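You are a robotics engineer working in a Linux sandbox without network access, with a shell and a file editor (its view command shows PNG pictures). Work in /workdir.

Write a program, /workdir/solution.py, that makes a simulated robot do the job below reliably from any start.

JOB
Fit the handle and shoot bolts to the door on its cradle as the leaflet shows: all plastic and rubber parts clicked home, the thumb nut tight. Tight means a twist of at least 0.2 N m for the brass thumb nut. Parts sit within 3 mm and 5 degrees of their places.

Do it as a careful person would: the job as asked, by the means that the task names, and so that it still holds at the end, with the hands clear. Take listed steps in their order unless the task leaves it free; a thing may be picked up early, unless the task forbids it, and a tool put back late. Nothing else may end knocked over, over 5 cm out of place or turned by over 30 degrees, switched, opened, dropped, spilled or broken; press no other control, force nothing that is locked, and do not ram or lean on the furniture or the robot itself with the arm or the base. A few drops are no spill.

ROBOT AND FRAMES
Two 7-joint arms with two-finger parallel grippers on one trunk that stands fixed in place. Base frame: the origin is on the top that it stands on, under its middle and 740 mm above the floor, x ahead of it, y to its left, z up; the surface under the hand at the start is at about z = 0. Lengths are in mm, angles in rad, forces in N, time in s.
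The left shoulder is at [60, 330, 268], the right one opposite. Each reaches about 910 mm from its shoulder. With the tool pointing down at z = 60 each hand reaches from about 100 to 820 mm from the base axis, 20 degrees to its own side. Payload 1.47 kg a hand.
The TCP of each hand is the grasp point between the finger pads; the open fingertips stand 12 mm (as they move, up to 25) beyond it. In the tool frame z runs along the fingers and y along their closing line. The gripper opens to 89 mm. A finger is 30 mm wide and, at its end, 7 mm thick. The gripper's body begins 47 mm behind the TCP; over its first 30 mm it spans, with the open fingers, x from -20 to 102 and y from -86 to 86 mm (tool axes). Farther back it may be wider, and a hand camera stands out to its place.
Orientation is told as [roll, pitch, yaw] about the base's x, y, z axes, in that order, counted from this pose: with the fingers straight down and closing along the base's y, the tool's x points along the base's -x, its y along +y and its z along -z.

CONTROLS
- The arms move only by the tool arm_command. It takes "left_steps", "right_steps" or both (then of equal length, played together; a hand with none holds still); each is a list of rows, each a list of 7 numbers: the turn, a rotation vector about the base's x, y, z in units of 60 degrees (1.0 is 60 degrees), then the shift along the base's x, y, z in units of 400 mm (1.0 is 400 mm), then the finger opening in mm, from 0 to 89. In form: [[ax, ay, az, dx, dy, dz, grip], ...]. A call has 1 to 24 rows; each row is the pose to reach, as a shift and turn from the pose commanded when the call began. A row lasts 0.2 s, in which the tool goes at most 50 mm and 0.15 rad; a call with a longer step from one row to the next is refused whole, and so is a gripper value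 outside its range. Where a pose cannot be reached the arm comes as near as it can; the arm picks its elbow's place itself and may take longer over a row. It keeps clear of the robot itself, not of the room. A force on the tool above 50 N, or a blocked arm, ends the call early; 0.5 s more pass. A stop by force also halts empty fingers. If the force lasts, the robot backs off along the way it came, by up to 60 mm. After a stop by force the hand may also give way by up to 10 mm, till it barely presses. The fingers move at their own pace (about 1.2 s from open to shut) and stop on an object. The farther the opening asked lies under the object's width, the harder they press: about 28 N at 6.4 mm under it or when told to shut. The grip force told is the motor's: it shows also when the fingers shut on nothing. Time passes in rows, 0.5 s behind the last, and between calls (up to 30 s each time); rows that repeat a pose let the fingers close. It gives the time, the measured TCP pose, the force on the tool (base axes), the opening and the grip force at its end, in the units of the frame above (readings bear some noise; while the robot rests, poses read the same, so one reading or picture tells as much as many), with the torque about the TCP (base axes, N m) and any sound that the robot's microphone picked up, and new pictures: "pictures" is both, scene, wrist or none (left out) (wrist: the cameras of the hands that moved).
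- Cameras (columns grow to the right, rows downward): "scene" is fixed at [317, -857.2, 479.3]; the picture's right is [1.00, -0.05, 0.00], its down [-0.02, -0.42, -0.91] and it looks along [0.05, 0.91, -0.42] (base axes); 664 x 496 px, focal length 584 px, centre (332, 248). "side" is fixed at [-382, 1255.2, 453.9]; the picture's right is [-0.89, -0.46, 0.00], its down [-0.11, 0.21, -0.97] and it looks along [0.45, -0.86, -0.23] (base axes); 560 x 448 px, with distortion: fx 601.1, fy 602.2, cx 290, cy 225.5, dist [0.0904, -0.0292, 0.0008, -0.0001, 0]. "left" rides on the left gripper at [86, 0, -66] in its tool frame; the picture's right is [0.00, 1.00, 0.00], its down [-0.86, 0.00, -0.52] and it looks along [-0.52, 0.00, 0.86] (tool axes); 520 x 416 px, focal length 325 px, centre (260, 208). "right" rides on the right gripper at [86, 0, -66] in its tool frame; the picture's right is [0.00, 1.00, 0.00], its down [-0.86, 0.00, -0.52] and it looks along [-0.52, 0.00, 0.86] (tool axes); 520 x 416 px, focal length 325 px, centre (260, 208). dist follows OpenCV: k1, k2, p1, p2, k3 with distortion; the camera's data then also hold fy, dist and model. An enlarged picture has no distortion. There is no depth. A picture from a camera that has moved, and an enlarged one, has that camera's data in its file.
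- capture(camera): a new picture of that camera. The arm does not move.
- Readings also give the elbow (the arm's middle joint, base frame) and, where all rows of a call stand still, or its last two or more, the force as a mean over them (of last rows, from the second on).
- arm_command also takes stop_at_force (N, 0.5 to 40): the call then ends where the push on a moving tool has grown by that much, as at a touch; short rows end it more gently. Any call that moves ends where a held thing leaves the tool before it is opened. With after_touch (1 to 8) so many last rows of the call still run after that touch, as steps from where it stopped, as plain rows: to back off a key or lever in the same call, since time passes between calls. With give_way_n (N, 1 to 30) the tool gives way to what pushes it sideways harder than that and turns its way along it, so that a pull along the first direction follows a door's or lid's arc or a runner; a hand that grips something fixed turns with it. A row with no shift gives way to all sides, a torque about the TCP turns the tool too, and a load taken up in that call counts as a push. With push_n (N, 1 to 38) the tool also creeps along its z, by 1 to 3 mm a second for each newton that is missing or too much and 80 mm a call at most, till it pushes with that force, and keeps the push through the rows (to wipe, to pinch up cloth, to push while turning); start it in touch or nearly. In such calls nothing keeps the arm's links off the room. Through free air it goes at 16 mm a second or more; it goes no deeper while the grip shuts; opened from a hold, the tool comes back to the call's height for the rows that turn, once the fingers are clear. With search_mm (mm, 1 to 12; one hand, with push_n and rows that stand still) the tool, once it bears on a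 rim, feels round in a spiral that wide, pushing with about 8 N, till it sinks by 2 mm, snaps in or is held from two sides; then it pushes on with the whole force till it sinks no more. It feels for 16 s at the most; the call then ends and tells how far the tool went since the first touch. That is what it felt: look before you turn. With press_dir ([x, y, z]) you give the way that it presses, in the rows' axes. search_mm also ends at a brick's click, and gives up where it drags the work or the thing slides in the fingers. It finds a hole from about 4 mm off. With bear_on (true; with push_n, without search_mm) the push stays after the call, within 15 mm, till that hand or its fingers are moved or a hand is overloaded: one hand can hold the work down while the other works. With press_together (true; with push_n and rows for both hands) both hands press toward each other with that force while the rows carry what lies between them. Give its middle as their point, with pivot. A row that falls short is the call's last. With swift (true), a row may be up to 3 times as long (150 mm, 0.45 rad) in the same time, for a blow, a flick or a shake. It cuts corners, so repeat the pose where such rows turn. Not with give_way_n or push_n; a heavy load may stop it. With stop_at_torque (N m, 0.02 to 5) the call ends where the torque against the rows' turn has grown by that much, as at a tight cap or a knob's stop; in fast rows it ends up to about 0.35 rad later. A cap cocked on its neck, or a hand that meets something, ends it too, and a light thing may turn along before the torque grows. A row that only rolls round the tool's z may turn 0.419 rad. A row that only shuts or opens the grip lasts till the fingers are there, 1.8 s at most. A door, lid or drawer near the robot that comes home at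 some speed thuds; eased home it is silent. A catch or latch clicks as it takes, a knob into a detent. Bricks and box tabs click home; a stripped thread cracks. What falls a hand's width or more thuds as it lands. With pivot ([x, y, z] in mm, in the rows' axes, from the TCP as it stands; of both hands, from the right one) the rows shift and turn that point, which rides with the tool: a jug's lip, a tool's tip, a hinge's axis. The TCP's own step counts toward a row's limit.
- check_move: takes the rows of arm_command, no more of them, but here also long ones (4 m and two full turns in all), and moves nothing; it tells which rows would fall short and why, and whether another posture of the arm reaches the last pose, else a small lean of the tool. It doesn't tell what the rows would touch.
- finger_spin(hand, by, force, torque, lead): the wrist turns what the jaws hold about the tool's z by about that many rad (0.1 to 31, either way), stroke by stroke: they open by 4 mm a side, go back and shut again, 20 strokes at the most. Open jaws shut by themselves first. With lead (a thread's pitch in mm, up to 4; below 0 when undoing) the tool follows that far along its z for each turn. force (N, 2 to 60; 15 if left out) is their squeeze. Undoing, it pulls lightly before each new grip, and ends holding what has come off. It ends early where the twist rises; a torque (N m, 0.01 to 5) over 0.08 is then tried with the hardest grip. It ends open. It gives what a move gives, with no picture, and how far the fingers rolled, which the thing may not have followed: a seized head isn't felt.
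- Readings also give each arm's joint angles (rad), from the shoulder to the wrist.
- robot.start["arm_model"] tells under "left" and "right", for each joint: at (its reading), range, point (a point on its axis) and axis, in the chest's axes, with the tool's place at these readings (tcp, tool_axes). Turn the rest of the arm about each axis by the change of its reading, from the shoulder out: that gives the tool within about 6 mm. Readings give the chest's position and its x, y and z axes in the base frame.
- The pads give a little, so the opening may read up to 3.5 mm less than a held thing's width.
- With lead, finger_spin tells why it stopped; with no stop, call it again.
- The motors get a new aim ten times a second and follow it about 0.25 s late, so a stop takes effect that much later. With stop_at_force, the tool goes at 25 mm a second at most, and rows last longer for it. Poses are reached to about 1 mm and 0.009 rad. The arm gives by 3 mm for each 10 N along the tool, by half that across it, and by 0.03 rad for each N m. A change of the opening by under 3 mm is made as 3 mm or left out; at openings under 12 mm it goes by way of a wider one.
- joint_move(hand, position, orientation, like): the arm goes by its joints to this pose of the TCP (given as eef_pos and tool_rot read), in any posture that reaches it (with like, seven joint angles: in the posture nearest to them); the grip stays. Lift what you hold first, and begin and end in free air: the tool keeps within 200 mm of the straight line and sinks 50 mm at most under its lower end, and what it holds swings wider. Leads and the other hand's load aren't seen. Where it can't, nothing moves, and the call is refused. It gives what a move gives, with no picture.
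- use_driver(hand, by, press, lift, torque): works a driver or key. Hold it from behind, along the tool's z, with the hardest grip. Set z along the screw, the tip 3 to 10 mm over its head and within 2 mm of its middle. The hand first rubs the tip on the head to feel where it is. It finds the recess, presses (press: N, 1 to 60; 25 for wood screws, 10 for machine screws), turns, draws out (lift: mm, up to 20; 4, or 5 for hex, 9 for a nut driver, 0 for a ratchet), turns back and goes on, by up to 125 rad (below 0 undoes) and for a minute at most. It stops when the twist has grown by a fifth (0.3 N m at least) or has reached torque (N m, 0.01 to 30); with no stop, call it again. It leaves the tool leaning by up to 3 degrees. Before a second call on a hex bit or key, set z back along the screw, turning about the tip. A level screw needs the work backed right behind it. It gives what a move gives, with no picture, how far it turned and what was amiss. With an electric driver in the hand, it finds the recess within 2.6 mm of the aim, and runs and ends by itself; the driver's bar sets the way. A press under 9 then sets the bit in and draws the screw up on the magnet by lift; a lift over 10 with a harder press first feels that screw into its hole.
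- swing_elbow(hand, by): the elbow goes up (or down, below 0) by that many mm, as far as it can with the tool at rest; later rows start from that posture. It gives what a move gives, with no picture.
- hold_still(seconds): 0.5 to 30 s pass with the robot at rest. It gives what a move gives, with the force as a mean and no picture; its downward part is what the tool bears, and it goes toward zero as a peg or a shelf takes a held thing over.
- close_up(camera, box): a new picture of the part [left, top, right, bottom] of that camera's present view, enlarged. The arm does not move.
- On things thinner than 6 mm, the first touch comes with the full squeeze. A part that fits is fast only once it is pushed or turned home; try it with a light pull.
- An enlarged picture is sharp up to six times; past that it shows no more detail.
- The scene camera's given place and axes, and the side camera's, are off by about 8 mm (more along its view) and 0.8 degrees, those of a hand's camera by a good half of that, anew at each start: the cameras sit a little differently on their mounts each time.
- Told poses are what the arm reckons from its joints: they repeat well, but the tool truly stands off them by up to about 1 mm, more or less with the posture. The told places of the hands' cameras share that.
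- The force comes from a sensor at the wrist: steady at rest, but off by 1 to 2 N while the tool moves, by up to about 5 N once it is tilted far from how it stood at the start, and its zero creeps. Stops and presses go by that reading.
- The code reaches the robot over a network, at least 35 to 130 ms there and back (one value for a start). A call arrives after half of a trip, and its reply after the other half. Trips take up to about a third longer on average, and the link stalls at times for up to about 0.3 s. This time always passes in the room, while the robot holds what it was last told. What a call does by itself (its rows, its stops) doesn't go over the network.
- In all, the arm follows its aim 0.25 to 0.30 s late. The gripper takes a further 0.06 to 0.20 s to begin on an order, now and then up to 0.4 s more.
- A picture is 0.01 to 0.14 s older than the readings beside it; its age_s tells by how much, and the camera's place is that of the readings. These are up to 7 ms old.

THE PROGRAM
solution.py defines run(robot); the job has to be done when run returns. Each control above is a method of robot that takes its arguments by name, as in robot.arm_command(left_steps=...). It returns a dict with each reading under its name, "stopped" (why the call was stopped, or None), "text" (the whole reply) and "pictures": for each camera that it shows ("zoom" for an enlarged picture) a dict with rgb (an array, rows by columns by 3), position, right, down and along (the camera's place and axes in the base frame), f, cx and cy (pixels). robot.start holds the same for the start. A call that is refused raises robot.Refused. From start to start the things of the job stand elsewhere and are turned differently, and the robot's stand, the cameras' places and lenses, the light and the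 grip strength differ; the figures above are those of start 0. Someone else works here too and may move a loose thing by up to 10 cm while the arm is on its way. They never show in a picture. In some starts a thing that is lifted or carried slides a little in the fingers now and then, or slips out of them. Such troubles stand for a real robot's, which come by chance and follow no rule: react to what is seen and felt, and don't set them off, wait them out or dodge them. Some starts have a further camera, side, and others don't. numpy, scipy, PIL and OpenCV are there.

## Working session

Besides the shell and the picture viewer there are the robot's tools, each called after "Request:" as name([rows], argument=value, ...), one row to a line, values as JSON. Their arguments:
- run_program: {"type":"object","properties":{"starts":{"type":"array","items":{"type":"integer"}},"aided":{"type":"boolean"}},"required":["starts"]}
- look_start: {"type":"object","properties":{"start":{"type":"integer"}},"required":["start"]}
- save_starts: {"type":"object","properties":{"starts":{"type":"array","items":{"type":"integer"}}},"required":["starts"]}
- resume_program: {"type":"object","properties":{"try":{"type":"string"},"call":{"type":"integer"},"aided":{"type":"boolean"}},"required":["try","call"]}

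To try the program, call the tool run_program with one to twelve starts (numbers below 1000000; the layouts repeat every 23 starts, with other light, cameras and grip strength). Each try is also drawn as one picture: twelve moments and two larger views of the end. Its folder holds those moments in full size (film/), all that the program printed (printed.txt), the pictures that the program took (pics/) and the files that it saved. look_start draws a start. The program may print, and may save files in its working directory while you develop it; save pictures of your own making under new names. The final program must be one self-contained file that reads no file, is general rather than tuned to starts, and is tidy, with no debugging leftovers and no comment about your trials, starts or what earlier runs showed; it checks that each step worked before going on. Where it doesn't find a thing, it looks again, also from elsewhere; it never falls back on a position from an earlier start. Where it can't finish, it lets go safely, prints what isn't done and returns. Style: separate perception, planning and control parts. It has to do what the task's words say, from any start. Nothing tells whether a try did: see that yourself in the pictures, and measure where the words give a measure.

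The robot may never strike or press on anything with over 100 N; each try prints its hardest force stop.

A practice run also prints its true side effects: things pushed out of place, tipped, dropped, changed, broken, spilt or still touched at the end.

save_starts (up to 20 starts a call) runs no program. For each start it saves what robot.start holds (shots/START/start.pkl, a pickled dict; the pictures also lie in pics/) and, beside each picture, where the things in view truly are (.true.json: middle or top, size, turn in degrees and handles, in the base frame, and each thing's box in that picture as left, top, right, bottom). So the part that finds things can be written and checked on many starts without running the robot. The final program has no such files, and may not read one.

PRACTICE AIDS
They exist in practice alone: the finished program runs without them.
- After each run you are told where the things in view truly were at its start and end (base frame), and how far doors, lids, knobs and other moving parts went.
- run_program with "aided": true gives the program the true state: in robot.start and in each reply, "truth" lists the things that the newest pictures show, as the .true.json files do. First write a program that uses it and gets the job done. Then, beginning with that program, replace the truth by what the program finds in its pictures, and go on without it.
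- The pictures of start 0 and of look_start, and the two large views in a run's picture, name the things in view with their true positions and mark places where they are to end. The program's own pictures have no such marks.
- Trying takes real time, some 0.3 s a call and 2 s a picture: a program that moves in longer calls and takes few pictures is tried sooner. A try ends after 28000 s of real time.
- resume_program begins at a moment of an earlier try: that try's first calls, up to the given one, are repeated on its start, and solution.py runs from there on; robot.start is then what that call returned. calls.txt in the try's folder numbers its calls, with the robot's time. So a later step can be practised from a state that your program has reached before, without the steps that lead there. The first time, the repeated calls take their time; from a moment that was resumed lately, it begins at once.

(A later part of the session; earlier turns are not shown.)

```bash
cd /workdir && sed -n 300,520p src/70_job.py
```

```text
        if part.kind is not BOLT:
            return seen
        door = self.bench.door
        notch = seat_as_seen(seat @ at(180), door, views, self.others(part, door) + part.solids)
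        return pose(align(seen[:3, 0], (notch - seen)[:3, 3]) @ seen[:3, :3], seen[:3, 3])

    def lower(self, hand, target, grip):
        """Lowers the load till it is home or nearly. Where it catches, the hand yields, then feels for the hole."""
        part, anchor = self.load[1], grip.berth.anchor

        def height():
            return hand.pose[2, 3] - target[2, 3]

        def sink(to):
            return hand.move(shifted(target, to * Z), stride=4.5, stop_at_force=3)

        top, bottom = height(), -min(grip.berth.release + 1, grip.room - 0.3)
        hand.move(shifted(target, (top - 11) * Z))
        stopped = sink(top - 20) or sink(bottom)
        if anchor is None or not stopped or height() < 0.6:
            return True
        self.board_moved |= anchor is self.bench.board
        steady = anchor is not self.bench.board and part.kind not in (WASHER, HANDLE)
        yielding, feeling = {"push_n": 6, "give_way_n": 1.5}, {"push_n": 8, "search_mm": 3}
        for push in [yielding] + [feeling if steady else yielding] * 2:
            hand.bear_down(4, **push)
            hand.change_push(-0.85 * max(hand.force[2], 0))
            self.check_load()
            if height() > 1.6:
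                hand.move(shifted(hand.pose, (bottom - height()) * Z), stride=4.5, stop_at_force=3)
            if height() < 1.6 or distance(hand.pose, shifted(target, height() * Z)) > 6:
                break
        return height() < 1.6

    def place(self, grip, berths=()):
        """Puts the load down at a berth, lets go and looks whether it is there."""
        hand, part = self.load[:2]
        for nearer in (0.0, 1.4, -1.4):
            grip, view = self.hover(grip, berths)
            berth, seat = grip.berth, grip.part
            if berth.anchor:
                seat = self.seat_in_sight(part, seat, berth.anchor, [view])
            held = self.load[2]
            if not part.kind.folds:
                seat = pose(align((grip.tool @ held)[:3, 2], seat[:3, 2]) @ (grip.tool @ held)[:3, :3], seat[:3, 3])
            target = shifted(seat @ inverse(held), nearer * unit(np.cross(grip.tool[:3, 1], Z)))
            if self.lower(hand, target, grip):
                break
            if not self.lift(grip.opening):
                return
        else:
            raise Trouble(f"the {part.kind.name} did not go into its place")
        self.let_go(grip.opening)
        lying = shifted(seat, (berth.perch - berth.release) * Z)
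        view = hand.look(apply(lying, part.kind.middle), 2 * part.kind.radius + 50)
        found = fit(part.shape, lying, [view], (0.02, 0.02, 0.1, 2, 2, 0.5), (2.5, 1.2, 0.6), self.others(part))
        part.pose, part.failures = lying, 0
        if found.score > 0.42 and part.kind.misfit(found.pose, lying) < 5:
            part.pose, part.views = found.pose, [view] * (found.score > 0.5 and part.kind in SMALL_KINDS)

    def carry(self, part, seats=()):
        """Takes a part one stage towards the first of some seats, or aside. Tells False if it proves to be fast."""
        self.see_board()
        planner = self.planner(part)
        _, first, second = planner.journey(part, seats)
        if first is None or part.failures % 4 == 3:
            part.failures += 1
            self.make_room(part, seats)
            return True
        grip = first
        try:
            if not self.pick(part, first):
                return False
            grip = second
            self.place(second, [*seats, *planner.stands(part.kind)])
        except SETBACKS:
            self.failed.append((grip.hand, grip.tool))
            part.failures += 1
            self.recover(grip.hand)
            raise
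        return True

    def recover(self, hand):
        """Frees a hand after trouble, setting down what it holds on a free spot."""
        if not self.load:
            return hand.rise(30)
        _, part, held, width = self.load
        part.pose, tips = hand.pose @ held, apply(hand.pose, [fingertip(hand.gap) * Z])
        if not hand.holds(width) and self.others(part).clearance(tips)[0] < 15:
            return self.let_go(max(width, hand.gap) + 5)  # the fingers may have shut on something else
        if not self.lift(width + 5):
            return
        for _ in range(3):
            part.pose = hand.pose @ held
            grip = hand.gap > 1.5 and self.planner(part).placement_aside(hand, part, held, hand.gap + 2)
            try:
                if grip:
                    self.go(hand, shifted(grip.tool, 40 * Z))
                break
            except Trouble:
                self.failed.append((hand, grip.tool))
        if hand.gap > 1.5:
            hand.move(shifted(hand.pose, -hand.pose[2, 3] * Z), stride=5, stop_at_force=3)
            self.let_go(min(hand.gap + 12, 89))
        else:
            part.pose, self.load = self.rig.loss.get(hand, hand.pose) @ held, None
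            part.pose = shifted(part.pose, (self.others(part).level_under(part.middle) + 8 - part.middle[2]) * Z)

    def shove(self, part):
        """Pushes or drags a part to where it lies more freely; tells whether there was a way to."""
        choice = self.planner(part).shove(part)
        if choice is None:
            return False
        hand, tool, shift, dragging = choice
        try:
            self.go(hand, shifted(tool, HEADROOM * Z))
            hand.jaws(0)
            start = tool
            flat = part.kind in THIN_KINDS and self.others(part).level_under(part.middle) > part.middle[2] - 4
            if dragging or flat:
                hand.move(shifted(tool, -4 * Z), stride=3, stop_at_force=2)
                start = hand.pose if distance(hand.pose, tool) < 5 else tool
            hand.reach(start, stride=5, stop_at_force=5)
            if dragging:
                hand.change_push(3 - max(hand.force[2], 0))
                start = hand.pose
                hand.move(shifted(start, shift), stride=3, stop_at_force=14)
            else:
                for _ in range(3):  # a part that sticks for a moment is pushed on
                    if not hand.move(shifted(start, shift + 3 * unit(shift)), stride=5, stop_at_force=6):
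                        break
            part.pose = shifted(part.pose, (hand.pose - start)[:3, 3] * (1, 1, 0))
            hand.move(shifted(hand.pose, 4 * Z if dragging else -3 * unit(shift)))
            end = hand.pose
            hand.rise(HEADROOM)
            if distance(hand.pose, end) < HEADROOM - 15:  # an arm that can't rise here goes back the way it came
                for T in (end, shifted(end, (start - end)[:3, 3] * (1, 1, 0)), shifted(tool, HEADROOM * Z)):
                    hand.move(T, stride=30)
        except Trouble:
            self.failed.append((hand, tool))
            hand.rise(HEADROOM)
            raise
        finally:
            part.views = []
        return True

    def clear_away(self, part):
        """Carries or pushes aside a part that is in the way; tells whether there was a way to."""
        if not (part.views or self.inspect(part)):
            return True
        if self.planner(part).journey(part)[1] is None:
            part.failures += 2
            return self.shove(part)
        self.carry(part)
        part.failures += 1
        return True

    def make_room(self, part, seats):
        """Helps a part that can't be taken: by moving aside a loose part near it or its goal, or by pushing it."""
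        if part.failures == 1:
            part.views = []
            return
        places = np.array([part.middle] + [apply(seat.pose, part.kind.middle) for seat in seats[:1]])
        spans = {other: np.linalg.norm(places - other.middle, axis=1).min() - other.kind.radius
                 for other in self.bench.loose() if other is not part and other.failures < 2}
        near = sorted((other for other in spans if spans[other] < 70), key=spans.get)[:3]
        in_way = (other for other in near if part.failures > 4
                  or other.kind not in THIN_KINDS and self.planner(part, other).journey(part, seats)[1])
        if not (any(map(self.clear_away, in_way)) or self.shove(part) or any(map(self.clear_away, near))):
            part.views = []
            if part.failures > 4:
                self.bench.dismiss(part)
            raise Trouble(f"no way was found to take the {part.kind.name}")


class Fitter(Worker):
    """Does the leaflet's steps."""

    CARE = 10.0

    def seat(self, x, y, z, release, anchor, perch=0.0, yaw=0.0):
        """A berth given in the frame of the door."""
        return Berth(self.bench.door.pose @ at(x, y, z, yaw), release, self.CARE, anchor, perch)

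    def seat_under(self, part, berth):
        """A berth's pose as the views of a part show it, if they show the part at home or perched there."""
        kind = part.kind
        if np.linalg.norm(part.middle - apply(berth.pose, kind.middle)) > 15:
            return None
        seat = self.seat_in_sight(part, berth.pose, berth.anchor, part.views)
        sight = part.middle - part.views[0].eye  # a single view doesn't tell how far off the part is
        for height in (0, berth.perch):
            rise = np.clip(apply(seat, kind.middle)[2] + height - part.middle[2], -2.5, 2.5) * (len(part.views) == 1)
            if kind.misfit(shifted(part.pose, rise * sight / sight[2]), shifted(seat, height * Z)) < kind.tolerance:
                return seat
        return None

    def fit_part(self, kind, seats, fasten):
        """Brings a part to the first of some seats and makes it fast there; gives the seat that it has filled."""
        self.rig.clicks, tries = 0, 0
        for _ in attempts(40, f"fitting a {kind.name}"):
            try:
                part, fast = self.find(kind, apply(seats[0].pose, kind.middle)), False
                berth = min(seats, key=lambda berth: distance(berth.pose, part.pose))
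                seat = self.seat_under(part, berth)
                if seat is None or berth is not seats[0] or tries >= 2:
                    self.rig.clicks, tries = 0, 0
                    fast = not self.carry(part, seats) and seat is not None
                    if not fast:
                        continue
                tries += 1
                if fasten is None or fasten(part, berth._replace(pose=seat)) or (fast and kind is not NUT):
                    part.loose, part.pose = False, part.pose if kind is CRANK else kind.twin(seat, part.pose)
                    return berth
                part.views = []
            except SETBACKS as trouble:
                print(trouble)

    def fit_parts(self, kind, seats, fasten=None):
        """Fills some seats in their order. Those that are still free can hold a part while it is gripped anew."""
        while seats:
```

```bash
cd /workdir && sed -n 1,260p src/45_planner.py
```

```text
class Relief:
    """The height of the things over a stretch of the bench, with the things swollen by three margins."""

    def __init__(self, solids, low, high, cell, margins):
        self.low, self.cell = np.array(low, float), cell
        heights = np.zeros(np.ceil((high - self.low) / cell).astype(int), np.float32)
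        for planes, corners in solids.bodies:
            first = np.maximum((corners.min(axis=0)[:2] - margins[0] - self.low) // cell, 0).astype(int)
            last = np.minimum((corners.max(axis=0)[:2] + margins[0] - self.low) // cell + 2, heights.shape).astype(int)
            if np.all(last > first):
                x, y = np.mgrid[first[0]:last[0], first[1]:last[1]] * cell + self.low[:, None, None]
                patch = heights[first[0]:last[0], first[1]:last[1]]
                np.maximum(patch, body_top(planes, x, y, margins[0]), out=patch)
        sizes = [2 * round((margin - margins[0]) / cell) + 1 for margin in margins]
        self.heights = np.dstack([cv2.dilate(heights, cv2.getStructuringElement(cv2.MORPH_ELLIPSE, (size, size)))
                                  for size in sizes])

    def room(self, points):
        """For each row of points, how far the lowest stays above the things, at each margin."""
        points = points.astype(np.float32)
        rows, columns = ((points[..., k] - np.float32(self.low[k])) / np.float32(self.cell) for k in (0, 1))
        heights = cv2.remap(self.heights, columns, rows, cv2.INTER_NEAREST)
        return np.stack([(points[..., 2] - heights[..., k]).min(axis=1) for k in range(3)], axis=1)

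    def room_at(self, tools, probes):
        """The same for probe points that ride with each of some tool poses."""
        probes = np.c_[probes, np.ones(len(probes))].T.astype(np.float32)
        batches = np.array_split(np.asarray(tools, np.float32)[:, :3], len(tools) // 300 + 1)
        return np.vstack([self.room((batch.reshape(-1, 4) @ probes).reshape(len(batch), 3, -1).swapaxes(1, 2))
                          for batch in batches])


@functools.lru_cache(None)
def probes_of(gap, sweep):
    """Probe points on the fingers, and on the rest of the hand."""
    boxes = finger_boxes(gap, sweep)
    return box_probes(boxes[:8], 3.4), box_probes(boxes[8:] + HAND_BOXES, 15.0)


Holds = namedtuple("Holds", "poses widths costs leaders")
Holds.__doc__ = "Tool poses in a part's frame; leaders names for each a hold that is turned the same way."
Berth = namedtuple("Berth", "pose release care anchor perch", defaults=[0.0])
Berth.__doc__ = """A place for a part: how far above it the fingers may let go, the cost of a leaning tool,
the thing with the hole or pin that takes the part, if any, and how high the part rests till it is made fast."""
Options = namedtuple("Options", "keys tools parts joints costs")
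Options.__doc__ = "The holds that work at a berth; a key numbers the hand and the hold."
Grip = namedtuple("Grip", "hand tool part width opening room berth")
Grip.__doc__ = "Poses of the tool and of the part, the part's width, the opening and the room under the fingers."


HEADROOM = 55.0  # how far above its work a hand comes and goes
TILTS = np.radians([a + b for a in range(0, 360, 90) for b in (0, 10, 18, 25, 35, 45, 55, 65, 72, 80)])


@functools.lru_cache(None)
def holds_of(kind):
    """All the ways in which the pads can cover enough of a pinch of this kind of part."""
    body = np.vstack([kind.shape.points, kind.shape.solids.corners])
    offsets = np.array([(across, 0, depth) for across in range(-12, 13, 2) for depth in range(-4, 9)])
    poses, widths, costs, leaders = [], [], [], []
    for pinch in kind.pinches:
        side, tip, endwise = np.cross(pinch.up, pinch.axis), fingertip(pinch.width), pinch.axis is Z
        face = np.array([a * pinch.half_length * side + b * pinch.half_height * pinch.up
                         for a in np.linspace(-1, 1, 9) for b in np.linspace(-1, 1, 13)])
        tilts = [0.0] if endwise and not kind.folds else TILTS
        for tilt, flip in itertools.product(tilts, (1, -1) if kind.folds == 1 or endwise else (1,)):
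            z = -np.cos(tilt) * pinch.up - np.sin(tilt) * side
            R = np.c_[np.cross(flip * pinch.axis, z), flip * pinch.axis, z]
            pads, rest = (points @ R - offsets[:, None] for points in (face, body - pinch.middle))
            # the pads end a little short of the fingertips
            cover = (np.abs(pads[..., 0]) < 14.5) * np.clip(-pads[..., 2] / 2.5 - 0.3, 0, 1)
            share = cover.mean(axis=1) * (cover.max(axis=1) > 0.85)
            in_way = (np.abs(rest[..., 1]) > pinch.width / 2 + 0.3) & (np.abs(rest[..., 0]) < 17) & (rest[..., 2] < 1)
            enough = share > (0.7 if endwise else 0.2)
            if kind in THIN_KINDS and tilt % PI == 0:  # upright fingers can go on down to the ground
                enough |= (offsets[:, 2] >= 0) & (np.abs(offsets[:, 0]) <= 8)
            good = np.flatnonzero(enough & ~(in_way | (rest[..., 2] < -55)).any(axis=1))
            if len(good):
                leaders += [len(poses) + len(good) // 2] * len(good)
            for k in good:
                poses.append(pose(R, pinch.middle + R @ (offsets[k] - tip * Z)))
                hidden = max(-inverse(poses[-1])[0, 3] - 25, 0)  # the seat should lie on the camera's side
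                widths.append(pinch.width)
                costs.append(4 * (1 - share[k]) ** 2 + 0.04 * abs(offsets[k, 0]) + 0.04 * abs(offsets[k, 2] - 4)
                             + 0.3 * hidden + pinch.cost)
    return Holds(*map(np.array, (poses, widths, costs, leaders)))


def alike(poses, T, span, turned):
    """Which of some poses lie within so many mm and rad of another."""
    near = np.linalg.norm(poses[:, :3, 3] - T[:3, 3], axis=1) < span
    return near & ((poses[:, :3, :3] * T[:3, :3]).sum(axis=(1, 2)) > 1 + 2 * np.cos(turned))


def tool_down(position, yaw, pitch=0.0):
    return pose(turn(yaw * Z) @ turn(pitch * Y) @ TOOL_DOWN, position)


class Planner:
    """Plans for the bench as it is known now, leaving out the things that are being worked on."""

    REGRIP = 4.0  # the cost of setting a part down on its way

    def __init__(self, bench, hands, without=(), failed=(), foreseen=None):
        self.bench, self.hands, self.failed = bench, hands, failed
        self.solids = bench.solids(without) + (foreseen or Solids())
        self.coarse = Relief(self.solids + TRUNK_PLATE, (-200, -1300), (950, 1300), 4.0, (6, 12, 22))
        self._fine = {}

    def fine(self, point):
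        key = tuple(np.round(point[:2] / 20))
        if key not in self._fine:
            self._fine[key] = Relief(self.solids, 20 * np.array(key) - 90, 20 * np.array(key) + 90, 0.5, (0.7, 2, 4.5))
        return self._fine[key]

    def postures(self, hand, tools):
        """Joint angles for tool poses, with a cost that is infinite where the arm can't go or rise from."""
        joints, room = hand.kinematics.solve(tools)
        spare, rows = hand.kinematics.spare(joints), room > 0
        if rows.any():
            raised, room_above = hand.kinematics.solve(at(z=HEADROOM) @ tools[rows])
            room[rows] = np.minimum(room[rows], room_above + 0.02)
            spare[rows] = np.minimum(spare[rows], hand.kinematics.spare(raised))
        clear = self.coarse.room(hand.kinematics.forearm(joints))[:, 0] > 0
        cost = 8 * np.maximum(0.3 - room, 0) + np.maximum(70 - spare, 0) ** 2 / 1000 + 0.5 * hand.parked
        cost += 5.0 * sum(alike(tools, tool, 70, 0.5) for failed_hand, tool in self.failed if failed_hand is hand)
        for tool in hand.beyond:
            clear &= ~alike(tools, tool, 25, 0.25)
        return joints, np.where((room > 0.04) & clear & (spare > 0), cost, np.inf)

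    def crowding(self, tools, width, sweep):
        """The cost of how near the hand comes to other things at each pose; infinite where it would touch."""
        fingers, body = probes_of(width, sweep)
        room = self.fine(np.median(tools[:, :3, 3], axis=0)).room_at(tools, fingers)
        costs = 1.2 * np.maximum(1.5 - room[:, 0], 0) + (room[:, 1:] < 0.3) @ (2.0, 0.7)
        costs[room[:, 0] < 0.3] = np.inf
        free = np.isfinite(costs)
        if free.any():
            room = self.coarse.room_at(tools[free], body)
            costs[free] += np.where(room[:, 0] > 3, (room[:, 1:] < (6, 12)) @ (1.5, 0.4), np.inf)
        return costs

    def options(self, kind, holds, berth, placing):
        """The holds that work for picking a part from a berth, or for placing it there."""
        parts = np.array([berth.pose @ face @ twin for face in kind.faces for twin in kind.twins])
        parts[:, 2, 3] += placing * berth.release
        leaders, group = np.unique(holds.leaders, return_inverse=True)
        led = parts[:, None] @ holds.poses[leaders]
        lean, slope = np.arccos(np.clip(-led[..., 2, 2], -1, 1)), np.abs(led[..., 2, 1])
        usable = (lean < 1.16) & (slope < (0.15 if placing else 0.6))
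        joints, reach = np.zeros((2, *usable.shape, 7)), np.full((2, *usable.shape), np.inf)
        for side, hand in enumerate(self.hands if usable.any() else ()):
            joints[side][usable], reach[side][usable] = self.postures(hand, led[usable])
        reach += (berth.care if placing else 1.5) * lean ** 2 + 6 * slope + 0.5 * np.maximum(-led[..., 2, 0], 0)
        reach += 0.3 * berth.release * (placing and berth.anchor is None)
        variant, hold = np.nonzero(np.isfinite(reach).any(axis=0)[:, group])
        tools, costs = parts[variant] @ holds.poses[hold], np.zeros(len(hold))
        for width in np.unique(holds.widths[hold]):
            rows = holds.widths[hold] == width
            costs[rows] = self.crowding(tools[rows], width, 5 if placing else 7)
        costs = costs + reach[:, variant, group[hold]]
        side, row = np.nonzero(np.isfinite(costs))
        return Options(side * len(holds.poses) + hold[row], tools[row], parts[variant[row]],
                       joints[side, variant[row], group[hold[row]]], costs[side, row])

    def picks(self, kind, T):
        """The holds that work for picking a part that lies at a pose."""
        return self.options(kind, holds_of(kind), Berth(T, 0, 0, None), False)

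    def _grip(self, holds, options, row, berth, sweeps):
        side, hold = divmod(options.keys[row], len(holds.poses))
        tool, width = options.tools[row], holds.widths[hold]
        rooms = [self.fine(tool[:3, 3]).room_at([tool], probes_of(width, sweep)[0])[0] for sweep in sweeps]
        sweep = max([s for s, room in zip(sweeps, rooms) if room[1] > 0.3], default=sweeps[0])
        return Grip(self.hands[side], tool, options.parts[row], width, width + sweep, rooms[0][0], berth)

    def route(self, part, goals, stops=()):
        """The first pick and placement on the cheapest way of a part to one of the goals, by way of any stops.

        Gives its cost too, which is infinite where there is no way.
        """
        kind, holds, here = part.kind, holds_of(part.kind), Berth(part.pose, 0, 0, None)
        styles = np.tile(holds.costs, 2)

        def cheapest(options):
            costs = np.full(len(styles), np.inf)
            np.minimum.at(costs, options.keys, options.costs)
            return costs

        pick = self.picks(kind, part.pose)
        if not len(pick.keys):
            return np.inf, None, None
        berths = [*goals, *stops]
        places = [self.options(kind, holds, berth, True) for berth in berths]
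        arrivals = np.array([cheapest(place) for place in places])
        departures = [cheapest(self.picks(kind, stop.pose)) + styles + self.REGRIP for stop in stops]
        onward = np.r_[np.zeros(len(goals)), np.full(len(stops), np.inf)]
        for _ in range(3):
            remainder = (arrivals + onward[:, None]).min(axis=0)
            onward[len(goals):] = [(departure + remainder).min() for departure in departures]
        totals = arrivals + onward[:, None] + cheapest(pick) + styles
        best = (np.inf, None, None, None)
        for index, key in zip(*np.unravel_index(np.argsort(totals, axis=None)[:200], totals.shape)):
            if totals[index, key] >= best[0]:
                break
            place, hand = places[index], self.hands[key // len(holds.poses)]
            first, second = np.flatnonzero(pick.keys == key), np.flatnonzero(place.keys == key)
            travel = (np.abs(pick.joints[first] - hand.joints).max(axis=1)[:, None]
                      + np.abs(pick.joints[first, None] - place.joints[second]).max(axis=2))
            costs = pick.costs[first, None] + place.costs[second] + 0.15 * travel + onward[index] + styles[key]
            a, b = np.unravel_index(costs.argmin(), costs.shape)
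            best = min(best, (costs[a, b], index, first[a], second[b]), key=lambda choice: choice[0])
        cost, index, first, second = best
        if index is None:
            return np.inf, None, None
        return (cost, self._grip(holds, pick, first, here, (7, 11, 16)),
                self._grip(holds, places[index], second, berths[index], (5, 9)))

    def journey(self, part, seats=()):
        """The route to the first of some seats, with as few stops tried as will do; without seats, to a free spot.

        At a stop the part stands on the board, or lies in its usual way, as it does now, or on its side.
        """
        if not seats:
            route = self.route(part, self.spots(part))
            return route if route[0] < 12 else self.route(part, self.spots(part) + self.spots(part, part.pose))
        goals, stops = seats[:1], seats[1:] + self.stands(part.kind)
        route = self.route(part, goals, stops)
        for limit, rest in zip((17, 28, 45), (None, part.pose, *part.kind.rests[1:2])):
            if route[0] > limit:
                stops = stops + self.spots(part, rest)
                route = self.route(part, goals, stops)
        return route

    def placement(self, hand, kind, held, width, berths):
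        """The best way to place a part as the hand now holds it, or None."""
        holds = Holds(np.array([inverse(held)]), np.array([width]), np.zeros(1), np.zeros(1, int))
        choices = []
        for berth in berths:
            options = self.options(kind, holds, berth, True)
            costs = options.costs + 0.3 * np.abs(options.joints - hand.joints).max(axis=1, initial=0)
            choices += [(costs[row], options, row, berth) for row in np.flatnonzero(options.keys == hand.side)]
        if not choices:
            return None
        return self._grip(holds, *min(choices, key=lambda choice: choice[0])[1:], (5, 9))

    def stands(self, kind):
        """The free places on the kit board where a part can stand upright."""
        places = {GUIDE: GUIDE_STANDS, BUFFER: BUFFER_STANDS}.get(kind, [])
        poses = [self.bench.board.pose @ at(x, y, BOARD_TOP) for x, y in places]
        free = [T for T in poses if self.coarse.room_at([T], kind.shape.points * (1, 1, 0))[0, 1] > -1]
        return [Berth(T, 4.0, 2.0, self.bench.board) for T in free]

    def spots(self, part, rest=None, releases=(1.0, 6.0)):
        """Berths on free stretches of the bench, near a part and where both arms reach.

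        The part lies there in its usual way, or tilted as in a given pose.
        """
        kind, near = part.kind, part.middle
        rest = kind.rests[0] if rest is None else kind.grounded(rest[:3, :3])
```

```bash
cd /workdir && sed -n 260,480p src/45_planner.py
```

```text
        rest = kind.rests[0] if rest is None else kind.grounded(rest[:3, :3])
        heights = self.coarse.heights[..., 0]
        rows, columns = np.mgrid[:heights.shape[0]:3, :heights.shape[1]:3].reshape(2, -1)
        points = np.c_[self.coarse.low + self.coarse.cell * np.c_[rows, columns], heights[rows, columns]]
        ahead, aside, _ = (points - self.bench.cradle.pose[:3, 3]).T
        inside = (points[:, 0] > 110) & (ahead < 345) & (aside > -510) & (aside < 400)
        free = np.full(len(points), -kind.radius)
        for level in (0, BOARD_TOP):
            bare = (np.abs(heights - level) < 0.5).astype(np.uint8)
            free += cv2.distanceTransform(bare, cv2.DIST_L2, 5)[rows, columns] * self.coarse.cell
        points, free = points[inside & (free > 12)], free[inside & (free > 12)]
        if not len(points):
            return []
        reaches = np.array([np.linalg.norm((points - hand.kinematics.shoulder)[:, :2], axis=1) for hand in self.hands])
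        strain = np.maximum(np.abs(reaches - 430) - 130, 0) / 25
        costs = np.maximum(70 - free, 0) / 8 + 2 * (points[:, 2] > 0) + np.linalg.norm(points - near, axis=1) / 300
        chosen = {int(np.argmin(costs + share)) for share in (strain.min(axis=0), strain.max(axis=0))}
        return [Berth(shifted(T, points[k]), release, 1.5, None)
                for k in chosen for release in releases for T in kind.spun(rest, PI / 3)]

    def placement_aside(self, hand, part, held, width):
        """The same on a free stretch of the bench: lying in its usual way if it can, else as it is held."""
        for rest in (None, tool_down((0, 0, 0), 0) @ held, hand.pose @ held):
            grip = self.placement(hand, part.kind, held, width, self.spots(part, rest, (1, 5, 10, 18)))
            if grip:
                return grip
        return None

    @staticmethod
    def _pushers(part, frame, dragging):
        """Poses of shut fingers just behind, or on top of, a part that is to go along a frame's x, and their costs."""
        corners = apply(inverse(frame) @ part.pose, part.shape.solids.corners)
        (rear, _, low), high = corners.min(axis=0), corners[:, 2].max()
        top = corners[corners[:, 2] > high - 0.8]
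        tools, costs = [], []
        for yaw, pitch, roll in itertools.product(range(4), (0, 0.35, -0.35, 0.7, -0.7), np.arange(-3, 4) * 0.22):
            R = turn(roll * X) @ turn(pitch * Y) @ turn(yaw * PI / 2 * Z) @ TOOL_DOWN
            fingers = probes_of(0.0, 0.0)[0] @ R.T
            lowest, places = fingers[:, 2].min(), []
            if dragging:
                tip = fingers[fingers[:, 2] < lowest + 0.8].mean(axis=0)
                for aside in 0.35 * np.ptp(top, axis=0) * np.array([0 * X, X, -X, Y, -Y]):
                    place = top.mean(axis=0) + aside - tip
                    places.append((np.r_[place[:2], high + 1.2 - lowest], 0.2 * np.linalg.norm(aside)))
            else:
                for z, aside in itertools.product((low + 2, (low + high) / 2 - 1), (0, -4, 4)):
                    tips = fingers[fingers[:, 2] - lowest < max(high - z, 1)]
                    places.append(((rear - 3 - tips[:, 0].max(), aside - tips[:, 1].mean(), z - lowest),
                                   0.2 * abs(aside) + (yaw % 2 == 0) + 0.2 * (z - low)))
            tools += [frame @ pose(R, place) for place, _ in places]
            costs += [3 * pitch ** 2 + 4 * roll ** 2 + cost for _, cost in places]
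        return np.array(tools), np.array(costs)

    def _pushes(self, part, dragging):
        """The free pushes of a part: each with its shift, the fingers' first poses and their costs."""
        middle, corners = part.middle, apply(part.pose, part.shape.solids.corners)
        span, floor = part.kind.radius + 190, corners[:, 2].min()
        around, crowded = (Relief(solids, middle[:2] - span, middle[:2] + span, 1.0, (0.7, 2, 4.5))
                           for solids in (self.solids, self.solids + part.solids))
        core, near = middle + (0.7, 0.7, 0) * (corners - middle), self.solids.near(middle, span)
        core[:, 2] = floor + 2.5
        fingers, body = probes_of(0.0, 0.0)
        headings, axis = np.arange(24) * PI / 12, part.pose[:3, 2]
        if dragging and not part.kind.folds and abs(axis[2]) < 0.5:  # dragged across its axis, it would only roll
            headings = np.arctan2(axis[1], axis[0]) + np.array([0, PI])
        for heading in headings:
            frame = at(*middle[:2], 0, heading)
            tools, costs = self._pushers(part, frame, dragging)
            for length in range(0, 131, 10):
                shift = length * frame[:3, 0]
                room = (around if length else crowded).room_at(pose(position=shift) @ tools, fingers)
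                tools, costs = tools[room[:, 0] > 0.3], (costs + 0.3 * (room[:, 1] < 0.3))[room[:, 0] > 0.3]
                if len(tools):
                    clear = self.coarse.room_at(pose(position=shift) @ tools, body)[:, 0] > 3
                    best = np.argsort(costs[clear])[:240]
                    tools, costs = tools[clear][best], costs[clear][best]
                blocked = near.clearance(core + shift).min() < 0 or near.level_under(core + shift).max() < floor - 2.5
                if not len(tools) or (length and blocked):
                    break
                if length in (20, 40, 60, 90, 130):
                    yield shift, tools[:120], costs[:120]

    def _shoves(self, part, dragging):
        """Some pushes or drags that the arms can do, each with a cost that tells how well the part then lies."""
        corners, pushes, choices = apply(part.pose, part.shape.solids.corners), [], []
        for shift, tools, costs in self._pushes(part, dragging):
            gap = min(self.solids.clearance(corners + shift + 3 * Z).min(), 45)
            cost = 0.05 * np.linalg.norm(shift) - 0.1 * gap + 0.1 * max(110 - (part.middle + shift)[0], 0)
            pushes.append((shift, tools, costs + cost))
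        for shift, tools, costs in sorted(pushes, key=lambda push: push[2].min()):
            totals = np.array([costs + sum(self.postures(hand, pose(position=end) @ tools)[1] for end in (0, shift))
                               for hand in self.hands])
            side, row = np.unravel_index(totals.argmin(), totals.shape)
            if np.isfinite(totals[side, row]):
                picks = self.picks(part.kind, shifted(part.pose, shift))
                cost = totals[side, row] + picks.costs.min(initial=20) - np.log1p(len(picks.keys)) + 4 * dragging
                choices.append((cost, self.hands[side], tools[row], shift, dragging))
            if len(choices) >= 12 and min(choice[0] for choice in choices) < 3 + 4 * dragging or len(choices) >= 40:
                break
        return choices

    def shove(self, part):
        """The best way to move a part with shut fingers to where it can be taken, or None.

        Gives the hand, its first pose, its shift, and whether it drags the part by its top rather than pushing it.
        """
        choices = self._shoves(part, False)
        if min((choice[0] for choice in choices), default=np.inf) > 6:
            choices += self._shoves(part, True)
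        return min(choices, key=lambda choice: choice[0])[1:] if choices else None

    def touch(self, point, gap, sweep, leans):
        """The best hand and pose for bringing the fingertips, at a gap, down on a point; or None."""
        tools, costs = [], []
        for yaw, lean in itertools.product(np.arange(24) * PI / 12, leans):
            for across in [12 * np.sign(lean)] if lean else (0, -4, 4) if len(leans) > 1 else (0,):
                tools.append(tool_down(point, yaw, lean) @ at(across, 0, -fingertip(gap)))
                costs.append(30 * lean ** 2 + 0.1 * abs(across))
        tools = np.array(tools)
        return self._best(self.hands, tools, costs + self.crowding(tools, gap, sweep))

    def _best(self, hands, tools, costs):
        choices = []
        for hand in hands:
            joints, reach = self.postures(hand, tools)
            totals = costs + reach + 0.3 * np.abs(joints - hand.joints).max(axis=1)
            choices.append((totals.min(), hand, tools[totals.argmin()]))
        cost, hand, tool = min(choices, key=lambda choice: choice[0])
        return (hand, tool) if np.isfinite(cost) else None

    def viewpoint(self, hands, point, reach, pitch, radius=0.0, unlike=(), heading=None):
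        """The best hand and pose for seeing a point from so far off, from another side than some views."""
        targets = point + radius * np.array([X, -X, Y, -Y, 0 * Z]) + 3 * Z
        others = (self.solids + TRUNK_PLATE).near(point, reach)
        tools, costs = [], []
        for yaw, lean, scale in itertools.product(np.arange(24) * PI / 12, (0.55, 0.25, -0.05, -0.35), (1, 1.3)):
            camera = tool_down((0, 0, 0), yaw, lean) @ hands[0].mount
            eye = point - scale * reach * camera[:3, 2]
            tools.append(tool_down(eye - camera[:3, 3], yaw, lean))
            same = sum(max(0.6 - angle(eye - point, view.eye - point), 0) for view in unlike)
            hidden = others.hide(targets, eye).mean() if radius else 0
            astray = 0 if heading is None else abs(wrap(yaw - heading))
            costs.append(3 * abs(lean - pitch) + 5 * (scale - 1) + 12 * same + 6 * hidden + 1.2 * astray)
        tools = np.array(tools)
        room = self.coarse.room_at(tools, self._outline(89.0))[:, 2]
        return self._best(hands, tools, np.where(room > 25, costs, np.inf))

    def parking(self, hand):
        """A pose out of the other arm's way."""
        place = (170, 2.5 * hand.kinematics.shoulder[1], 330)
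        tools = np.array([tool_down(place, yaw) for yaw in np.arange(24) * PI / 12])
        return self._best([hand], tools, 0.0)[1]

    @staticmethod
    def _outline(gap):
        return box_probes(finger_boxes(gap) + HAND_BOXES, 25.0)

    def way(self, hand, target, load=None):
        """A free way to a pose: straight moves out, joint angles across, and straight moves in."""
        probes = np.vstack([self._outline(hand.gap)] + ([] if load is None else [load]))
        tight = hand.kinematics.spare([hand.joints, hand.kinematics.solve(target)[0][0]]).min(initial=0) - 3

        def gates(T):
            """Poses to swing from or to: their cost, the corner on the way, the pose, its joints and the room."""
            outward = (T[:3, 3] - hand.kinematics.shoulder) * (1, 1, 0)
            easier = unit(outward) * np.clip(400 - np.linalg.norm(outward), -180, 120)
            legs = [[shifted(T, lift * Z + share * step) for share in np.linspace(0, 1, 8)]
                    for lift in (0, 30, 65, 110, 170, 250) for step in (0 * X, 110 * X, easier)]
            legs += [[shifted(T, share * (easier + lift * Z)) for share in np.linspace(0, 1, 8)] for lift in (70, 150)]
            ends = np.array([leg[k] for leg in legs for k in (0, -1)])
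            joints, reach = hand.kinematics.solve(ends)
            reach[hand.kinematics.spare(joints) < tight] = -1
            for tool in hand.beyond:
                reach[alike(ends, tool, 25, 0.25) & ~alike(ends, T, 1, 0.1)] = -1
            rooms = [self.coarse.room_at(leg, probes)[:, 0].min() + 10 if distance(leg[0], leg[-1]) else np.inf
                     for leg in legs]
            return [(distance(T, leg[0]) + 1.5 * distance(leg[0], leg[-1]), leg[0], leg[-1], q, room)
                    for leg, q, r, room in zip(legs, joints[1::2], np.minimum(reach[::2], reach[1::2]), rooms)
                    if r > 0 or distance(T, leg[-1]) < 1]

        choices = []
        outs = [gate if gate[0] else (*gate[:3], hand.joints, gate[4]) for gate in gates(hand.pose)]
        for out, into in sorted(itertools.product(outs, gates(target)), key=lambda pair: pair[0][0] + pair[1][0]):
            joints = np.linspace(out[3], into[3], int(np.abs(into[3] - out[3]).max() / 0.06) + 2)
            swing = self.coarse.room_at(hand.kinematics.chain(joints)[0], probes)[:, 1:].mean(axis=1).min()
            least = min(out[4], into[4], swing, self.coarse.room(hand.kinematics.forearm(joints))[:, 0].min() + 18,
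                        hand.kinematics.spare(joints).min() - tight + 15)
            choices.append((least, (out[1:3], joints, (into[2], into[1], target))))
            if least >= 18:
                break
        least, way = max(choices, key=lambda choice: choice[0])
        return way if least > 10 else None

    def door_grips(self, poses):
        """Tool poses in the door's frame for carrying it by opposite places of its wall, one for each hand.

        They have to work at each of some poses of the door, the first of which is its present one.
        """
        places = [((x, 179.15), 0.0, abs(x) / 30) for x in (0, -25, 25)]
        places += [((x, y), PI / 2, 1.0) for x in (-64.15, 64.15) for y in (140, 120)]
        turns, choices = list(itertools.product((0, PI), np.radians(range(-30, 31, 10)))), []
        for (x, y), yaw, cost in places:
            grips = {}
            for hand, side in zip(self.hands, (1, -1)):
                holds = np.array([tool_down((side * x, side * y, 5 + 14 * abs(np.sin(lean))), yaw + flip, lean)
                                  @ at(z=-fingertip(2)) for flip, lean in turns])
                costs = 6 * np.square(turns)[:, 1] + sum(self.crowding(T @ holds, 2.0, 16) for T in poses)
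                costs += np.where(np.abs(holds[:, :3, 1] @ poses[0][2, :3]) < 0.35, 0, np.inf)
                raised, reach = self.postures(hand, shifted(poses[0], 110 * Z) @ holds)
                for T in poses[:2]:
                    joints, further = self.postures(hand, T @ holds)
                    reach = reach + np.where(np.abs(joints - raised).max(axis=1) < 2.5, further, np.inf)
                grips[hand], cost = holds[(costs + reach).argmin()], cost + (costs + reach).min()
            choices.append((cost, grips))
        cost, grips = min(choices, key=lambda choice: choice[0])
        return grips if np.isfinite(cost) else None
```

```bash
cd /workdir && cat src/20_shapes.py
```

```text
# ======================================================================================
# Shapes of the things
# ======================================================================================
# The cradle, the door and the kit board have x across the bench and z = 0 at their feet.
# A part has z = 0 at the face on which it is seated, with z up as it is fitted.

SPINDLE_X = -15.0
CRADLE_FLOOR, CRADLE_TOP, BOARD_TOP, RACK_TOP = 12.0, 52.0, 14.0, 17.0
BOSS_TOP, CLIP_WALL = 18.2, 9.8
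GUIDE_BOSSES = [(SPINDLE_X - 20 * side, side * y) for side in (1, -1) for y in (70, 140)]
BUFFER_BOSSES = [(46, -150), (46, 150)]
GUIDE_STANDS = [(-30, 54), (-90, 54), (-90, 0), (-90, -54)]
BUFFER_STANDS = [(-30, 0), (-30, -54)]
WASHER_PEG = (90, 54)
RACK_ROWS = (-23, 23)
BOLT_OUTLINE = [(-7, -6), (188, -6), (196, -3), (196, 3), (188, 6), (-7, 6)]


def cradle_shape():
    def tab(thickness, low, high):
        wedge = Shape(3.0).prism([(0, 0), (thickness, 0), (thickness, high), (0, low)], -9, 9)
        return Shape().join(wedge, pose(np.c_[X, Z, -Y]))

    corner, nest = tab(6.7, 5, 10), tab(5.7, 5.7, 10)
    s = Shape(5.0).box(-74.8, 74.8, -199.7, 199.7, 0, CRADLE_FLOOR, "top")
    for k in (-1, 1):
        s.box(-74.8, 74.8, 160 * k, 194.8 * k, CRADLE_FLOOR, CRADLE_TOP)
        for j in (-1, 1):
            s.cylinder(6.6, CRADLE_FLOOR, 13.2, 57 * j, 75 * k, "top", 8)
            s.cylinder(5.5, 13.2, 17.5, 57 * j, 75 * k, "", 6)
            s.join(corner, at(65.6 * j, 169.7 * k, CRADLE_TOP, (j - 1) * PI / 2))
            s.join(corner, at(56 * j, 180.6 * k, CRADLE_TOP, k * PI / 2))
        for y in (0, -62):
            s.join(nest, at(SPINDLE_X + 9.4 * k, y, CRADLE_FLOOR, (k - 1) * PI / 2))
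    s.join(nest, at(SPINDLE_X, 12.3, CRADLE_FLOOR, PI / 2))
    s.join(nest, at(SPINDLE_X, -80.3, CRADLE_FLOOR, -PI / 2))
    s.spacing = 2.0
    return s.outline(rectangle(52.6, 65.8, -28, 28), CRADLE_FLOOR + 0.1)


def door_shape():
    s = Shape(6.0).box(-65, 65, -180, 180, 0, 2, "foot")
    for k in (-1, 1):
        notch = SPINDLE_X - 20 * k
        s.box(65 * k, 63.3 * k, -180, 180, 0, 26, "").line((65 * k, -180, 26), (65 * k, 180, 26))
        for x0, x1, top in ((-65, notch - 7, 26), (notch - 7, notch + 7, BOSS_TOP), (notch + 7, 65, 26)):
            s.box(x0, x1, 180 * k, 178.3 * k, 0, top, "").line((x0, 180 * k, top), (x1, 180 * k, top))
        for j in (-1, 1):
            s.line((notch + 7 * j, 179.3 * k, BOSS_TOP), (notch + 7 * j, 179.3 * k, 26))
            s.line((65 * j, 180 * k, 0), (65 * j, 180 * k, 26))
        s.box(65, 73, 78 * k, 122 * k, 0, 10, "")
    s.spacing = 3.0
    for x, y in GUIDE_BOSSES:
        s.box(x - 21, x + 21, y - 8, y + 8, 2, BOSS_TOP, "top sides")
        s.circle(2.55, BOSS_TOP, x - 13, y).circle(2.55, BOSS_TOP, x + 13, y)
    for x, y in BUFFER_BOSSES:
        s.box(x - 9, x + 9, y - 9, y + 9, 2, 12, "top sides").circle(3.5, 12, x, y)
    for y in (-100, -35, 35, 100):
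        s.circle(2, 2.2, 47, y)
    s.box(SPINDLE_X - 20, SPINDLE_X + 20, -20, 20, 2, 6, "top")
    s.spacing = 1.5
    return s.circle(9, 6, SPINDLE_X, 0)


def board_shape():
    s = Shape(6.0).box(-120, 120, -80, 80, 0, BOARD_TOP, "top")
    s.spacing = 1.2
    for x, y in GUIDE_STANDS:
        s.circle(2.8, BOARD_TOP, x - 13, y).circle(2.8, BOARD_TOP, x + 13, y)
    for x, y in BUFFER_STANDS:
        s.circle(3.7, BOARD_TOP, x, y)
    s.circle(9.2, BOARD_TOP, 30, 54)
    return s.cylinder(6, BOARD_TOP, 21, *WASHER_PEG, "", 8).cylinder(2.6, 21, 31, *WASHER_PEG, "", 8)


def rack_shape():
    s = Shape(4.0).box(-105, 105, -44.2, 44.2, 0, 7, "top")
    for x in (-60, 60):
        s.box(x - 4, x + 4, -42.3, 42.3, 7, RACK_TOP, "top")
    return s


def stocked_rack_shape():
    """The rack with the shoot bolts on it."""
    s = rack_shape()
    for y in RACK_ROWS:
        s.box(-101.5, 101.5, y - 6, y + 6, RACK_TOP, RACK_TOP + 3.8, "top")
    return s


def leaflet_shape():
    face = Shape(6.0).outline(rectangle(0, 297, -210, 210), 0)
    stand = Shape().prism([(0, 0), (200, 0), (148.5, 257.2)], -210, 210, "")
    return Shape().join(face, pose(turn(-PI / 3 * Y))).join(stand, pose(np.c_[X, Z, -Y]))


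def other_kit_shape():
    """The kit board of the next work place."""
    return Shape(4.0).box(-108, 108, -116, 116, 0, 30, "top")


def other_kit_room():
    """That board, with the room that the things on and behind it take."""
    s = other_kit_shape().box(-95, 95, -100, 0, 0, 64).box(-100, 100, 0, 116, 0, 108)
    return s.box(-115, 125, 116, 700, 0, 80).solids


def surroundings_room():
    """The room that the wall and the work places on both sides take, in the frame of the cradle."""
    s = Shape().box(472, 800, -1800, 1800, 0, 900)
    s.box(-135, 472, -1500, -610, 0, 85).box(5, 472, -1500, -710, 0, 165)
    return s.solids + LEAFLET.solids.placed(at(230, 790)) + LEAFLET.solids.placed(at(230, 900))


def unexplored_room():
    """The room that things and the wall may take on a bench not yet seen."""
    s = Shape()
    for x, height in ((-150, 165), (520, 265), (650, 900)):
        s.box(x, 950, -1250, 1250, 0, height)
    return s.solids


def robot_room():
    """The arms' columns and the trunk."""
    s = Shape().cylinder(48, 0, 110).box(-120, 0, -28, 28, 0, 120)
    s.box(-150, 14, -22, 22, 0, 250).box(-200, -22, -22, 22, 0, 620)
    for y in (-330, 330):
        s.cylinder(66, 0, 16, 60, y).cylinder(50, 16, 300, 60, y).box(-60, 60, y - 30, y + 30, 0, 70)
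    return s.solids


def handle_shape():
    s = Shape(2.0).box(-11.9, 79.8, -8.9, 8.9, 0, 9.5).cylinder(8, 9.5, 37, edges="sides")
    s.spacing = 1.3
    s.cylinder(17.1, 37, 39.7, edges="top").cylinder(6, 39.7, 52, edges="foot sides")
    s.box(-4, 4, -4, 4, 52, 68, "top sides").cylinder(3, 68, 85, edges="sides")
    return s.cone(3, 85, 2, 86, edges="top")


def bush_shape():
    s = Shape(1.0).cylinder(13, 0.3, 7.7).circle(6.25, 7.7)
    return s.cylinder(9, -5, 0.3, edges="foot sides").circle(6.25, -5)


def crank_shape():
    plate = [(-27, -7), (-10, -13), (10, -13), (27, -7), (27, 7), (10, 13), (-10, 13), (-27, 7)]
    s = Shape(1.2).prism(plate, 0, 4).box(-9, 9, -9, 9, 4, 16)
    s.outline(rectangle(-4.25, 4.25, -4.25, 4.25), 16).outline(rectangle(-4.25, 4.25, -4.25, 4.25), 0)
    for x in (-20, 20):
        s.cylinder(3, 4, 15.5, x, 0, "sides", 12).cone(3, 15.5, 2, 16.5, x, 0, "top sides", 12)
    return s


def bolt_shape():
    s = Shape(3.0).prism(BOLT_OUTLINE, 0, 3.8)
    s.spacing = 0.6
    return s.circle(3.35, 3.8).circle(3.35, 0)


def bolt_ends_shape():
    """The shoot bolt, with only those edges that tell its ends apart."""
    s = Shape(0.6).prism(BOLT_OUTLINE, 0, 3.8, "")
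    for z, k in itertools.product((0, 3.8), (0, 2, 3, 4)):
        s.line((*BOLT_OUTLINE[k - 1], z), (*BOLT_OUTLINE[k], z))
    return s.circle(3.35, 3.8).circle(3.35, 0)


def clip_shape():
    return Shape(0.7).cylinder(7, 0, CLIP_WALL).cone(7, CLIP_WALL, 4.5, 11.6, edges="").circle(3, 0)


def guide_shape():
    s = Shape(1.0).box(-18.8, 18.8, -6.8, 6.8, 4.5, 12.8, "top sides")
    s.line((-7, -6.8, 4.5), (7, -6.8, 4.5)).line((-7, 6.8, 4.5), (7, 6.8, 4.5))
    for k in (-1, 1):
        s.box(6.9 * k, 19 * k, -7, 7, 0, 4.5, "foot sides")
        s.cylinder(2.5, -6, 0, 13 * k, 0, "sides", 12).cone(1.5, -7, 2.5, -6, 13 * k, 0, "foot sides", 12)
    return s


def washer_shape():
    return Shape(0.8).cylinder(11, 0.3, 2.7).circle(3.4, 2.7).circle(3.4, 0.3)


def nut_shape():
    return Shape(1.0).cylinder(12.4, 3.3, 12.6).circle(3.25, 12.6).cylinder(7, 0, 3.3, edges="foot").circle(3.25, 0)


def buffer_shape():
    s = Shape(0.8).cylinder(7.95, 0, 15).cone(7.95, 15, 5.95, 17, edges="top sides")
    return s.cylinder(3.5, -5.7, 0, edges="sides").cone(2.55, -7, 3.5, -5.7, edges="foot sides")


Pinch = namedtuple("Pinch", "middle axis width half_length half_height up cost", defaults=[Z, 0.0])
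Pinch.__doc__ = "Two opposite faces that the fingers can close on."
Colour = namedtuple("Colour", "contrast low high")
Colour.__doc__ = "How a part stands out from its ground, and its range, in redness, yellowness and lightness."

RED = Colour((1.3, 0, 0), (0.42, -0.3, -2), (2, 0.7, 2))
BLUE = Colour((-1, -1, 0), (-2, -2, -2), (-0.08, -0.22, 2))
BRASS = Colour((-1.8, 1.8, 0), (-0.15, 0.36, -2), (0.42, 2, 2))
BLACK = Colour((-0.5, -0.5, -1), (-0.2, -0.25, -3), (0.22, 0.22, -0.1))
PALE = Colour((-1.3, -1.3, 0.9), (-0.15, -0.2, -0.45), (0.17, 0.2, 3))
DARK = Colour((0, 0, 0), (-0.3, -0.35, -3), (0.1, 0.1, 1))


class Kind:
    """A sort of part. folds tells how often it repeats about its z (0 if it is round).

    rests lists how it can lie, the usual way first: the direction that then points down,
    in degrees from its -z and round its z.
    """

    def __init__(self, name, count, shape, colour, folds, rests, pinches, reversible=False):
        self.name, self.count, self.shape, self.colour = name, count, shape, colour
        self.folds, self.pinches = folds, pinches
        corners = shape.solids.corners
        self.middle = (corners.min(axis=0) + corners.max(axis=0)) / 2
        self.radius = float(np.linalg.norm(corners - self.middle, axis=1).max())
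        self.tolerance = 2.3 + 0.02 * self.radius  # how well the pictures tell the place of its far ends
        self.rests = [self.lying(*np.radians(rest)) for rest in rests]
        self.twins = [at(yaw=2 * PI * k / (folds or 24)) for k in range(folds or 24)]
        self.faces = [np.eye(4)] + reversible * [pose(turn(PI * X), 2 * self.middle[2] * Z)]

    def lying(self, tilt, azimuth):
        """The pose of the part on a level ground, with its middle over the origin."""
        down = (np.sin(tilt) * np.cos(azimuth), np.sin(tilt) * np.sin(azimuth), -np.cos(tilt))
        return self.grounded(align(down, -Z))

    def grounded(self, R):
        """The same for a part that is turned by R."""
        return pose(R, -np.r_[(R @ self.middle)[:2], (self.shape.solids.corners @ R[2]).min()])

    def spun(self, T, step):
        """A pose, turned about the vertical through the origin in every way that looks different."""
        folds = self.folds if abs(T[2, 2]) > 0.999 else 1
        return [at(yaw=a) @ T for a in np.arange(0, 2 * PI / folds - 1e-6, step)] if folds else [T]

    def twin(self, T, like):
        """Of the poses that come to the same as T, the one turned most like another."""
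        twins = [T @ face @ twin for face in self.faces for twin in self.twins]
        T = max(twins, key=lambda twin: (twin[:3, :3] * like[:3, :3]).sum())
        return T if self.folds else pose(align(like[:3, 2], T[:3, 2]) @ like[:3, :3], T[:3, 3])

    def misfit(self, T, seat):
        """How far any point of the part is from its place."""
        corners = self.shape.solids.corners
        return float(np.linalg.norm(apply(self.twin(T, seat), corners) - apply(seat, corners), axis=1).max())


HANDLE = Kind("handle", 1, handle_shape(), PALE, 1, [(0, 0), (78, 90), (78, -90), (82, 180), (135, 0)],
              [Pinch((0, 0, 60), X, 8, 4, 8), Pinch((0, 0, 60), Y, 8, 4, 8, cost=1.5),
               Pinch((32, 0, 4.75), Z, 9.5, 8, 6, Y, 5.0)])
BUSH = Kind("bush", 1, bush_shape(), PALE, 0, [(0, 0), (90, 90), (53, 90), (180, 90)],
            [Pinch((0, 0, 4), X, 26, 0, 3.7), Pinch((0, 0, 1.35), Z, 12.7, 6, 6, X)])
CRANK = Kind("crank", 1, crank_shape(), BRASS, 2, [(0, 0), (108, 90), (110, 0), (180, 0)],
             [Pinch((0, 0, 10), Y, 18, 9, 6), Pinch((0, 0, 2), Y, 26, 10, 2), Pinch((0, 0, 2), X, 54, 7, 2),
              Pinch((0, 0, 9.7), X, 46, 0, 5.7)])
BOLT = Kind("shoot bolt", 2, bolt_shape(), DARK, 1, [(0, 0)],
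            [Pinch((62, 0, 1.9), turn(a * X) @ Y, 12, 5, 1.9, turn(a * X) @ Z) for a in (0, 0.14, -0.14)], True)
CLIP = Kind("clip", 2, clip_shape(), RED, 0, [(0, 0), (90, 90), (180, 90)],
            [Pinch((0, 0, 5), X, 14, 0, 4.8), Pinch((0, 0, 5.8), Z, 11.6, 4, 4, X)])
GUIDE = Kind("bolt guide", 4, guide_shape(), BLUE, 2, [(90, 90), (180, 0), (0, 0), (90, 0), (50, 90)],
             [Pinch((0, 0, 8.6), Y, 13.8, 12, 4.2), Pinch((0, 0, 6.4), X, 38, 6.8, 6.4),
              Pinch((13, 0, 2.9), Z, 19.8, 3, 2, Y)])
WASHER = Kind("washer", 1, washer_shape(), PALE, 0, [(0, 0)], [Pinch((0, 0, 1.5), X, 22, 0, 1.2)], True)
NUT = Kind("thumb nut", 1, nut_shape(), BRASS, 0, [(0, 0), (90, 90), (180, 90)],
           [Pinch((0, 0, 8), X, 24.8, 0, 4.6), Pinch((0, 0, 6.3), Z, 12.6, 5, 5, X)])
BUFFER = Kind("buffer", 2, buffer_shape(), BLACK, 0, [(90, 90), (180, 90), (0, 0), (50, 90), (135, 90)],
              [Pinch((0, 0, 7.5), X, 16, 0, 7.5), Pinch((0, 0, -3), X, 7, 0, 2.8), Pinch((0, 0, 5), Z, 24, 3, 3, X)])
SMALL_KINDS = [CRANK, GUIDE, CLIP, NUT, BUSH, WASHER, BUFFER]
LONG_KINDS = [HANDLE, BOLT]
THIN_KINDS = [WASHER, BOLT]
KINDS = SMALL_KINDS + LONG_KINDS
DOOR, CRADLE, BOARD, BOLT_ENDS = door_shape(), cradle_shape(), board_shape(), bolt_ends_shape()
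RACK, STOCKED_RACK, LEAFLET, OTHER_KIT = rack_shape(), stocked_rack_shape(), leaflet_shape(), other_kit_shape()
TRUNK_PLATE = Shape().box(0, 76, -28, 28, 85, 120).solids  # the fingers can reach under it


def fingertip(gap):
    """How far the fingertips stand beyond the TCP at this opening."""
    return np.sqrt(55.0 ** 2 - (gap / 2 - 9) ** 2) - 29.3


def finger_boxes(gap, sweep=0.0):
    """The fingers, then their links, as boxes in the tool frame; sweep adds what opening them covers."""
    tip, boxes = fingertip(gap), []
    for half_width, y0, y1, z0, z1 in ((13, 0, 7, -1.1, 0), (15, 0, 7, -3, -1.1), (16, 0, 7, -39, -3),
                                       (8, 7, 13.5, -40, -9), (15, 2, 19, -66, -39), (7, 19, 35, -70, -47),
                                       (7, 35, 51, -84, -60)):
        for k in (-1, 1):
            sides = sorted((k * (gap / 2 + y0), k * (gap / 2 + y1 + sweep / 2)))
            boxes.append((-half_width, half_width, *sides, tip + z0, tip + z1))
    return boxes


HAND_BOXES = [(-21, 31, -50, 50, -80, -47), (-37, 37, -50, 50, -160, -80), (-52, -37, -17, 17, -122, -80),
              (73, 95, -13, 13, -92, -65), (95, 110, -13, 13, -98, -76), (37, 73, -5, 5, -122, -92),
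              (-45, 45, -50, 50, -260, -160)]


def box_probes(boxes, spacing):
    """Points along the edges of boxes in the tool frame, and on the faces that go first."""
    probes = []
    for limits in boxes:
        axes = [np.linspace(low, high, int(np.ceil((high - low) / spacing)) + 1)
                for low, high in zip(limits[::2], limits[1::2])]
        points = np.stack(np.meshgrid(*axes), axis=-1).reshape(-1, 3)
        outermost = (points == limits[::2]) | (points == limits[1::2])
        probes.append(points[(outermost.sum(axis=1) > 1) | (points[:, 2] == limits[5])])
    return np.vstack(probes)


def finger_solids(gap):
    s = Shape()
    for limits in finger_boxes(gap):
        s.box(*limits, edges="")
    return s.solids
```

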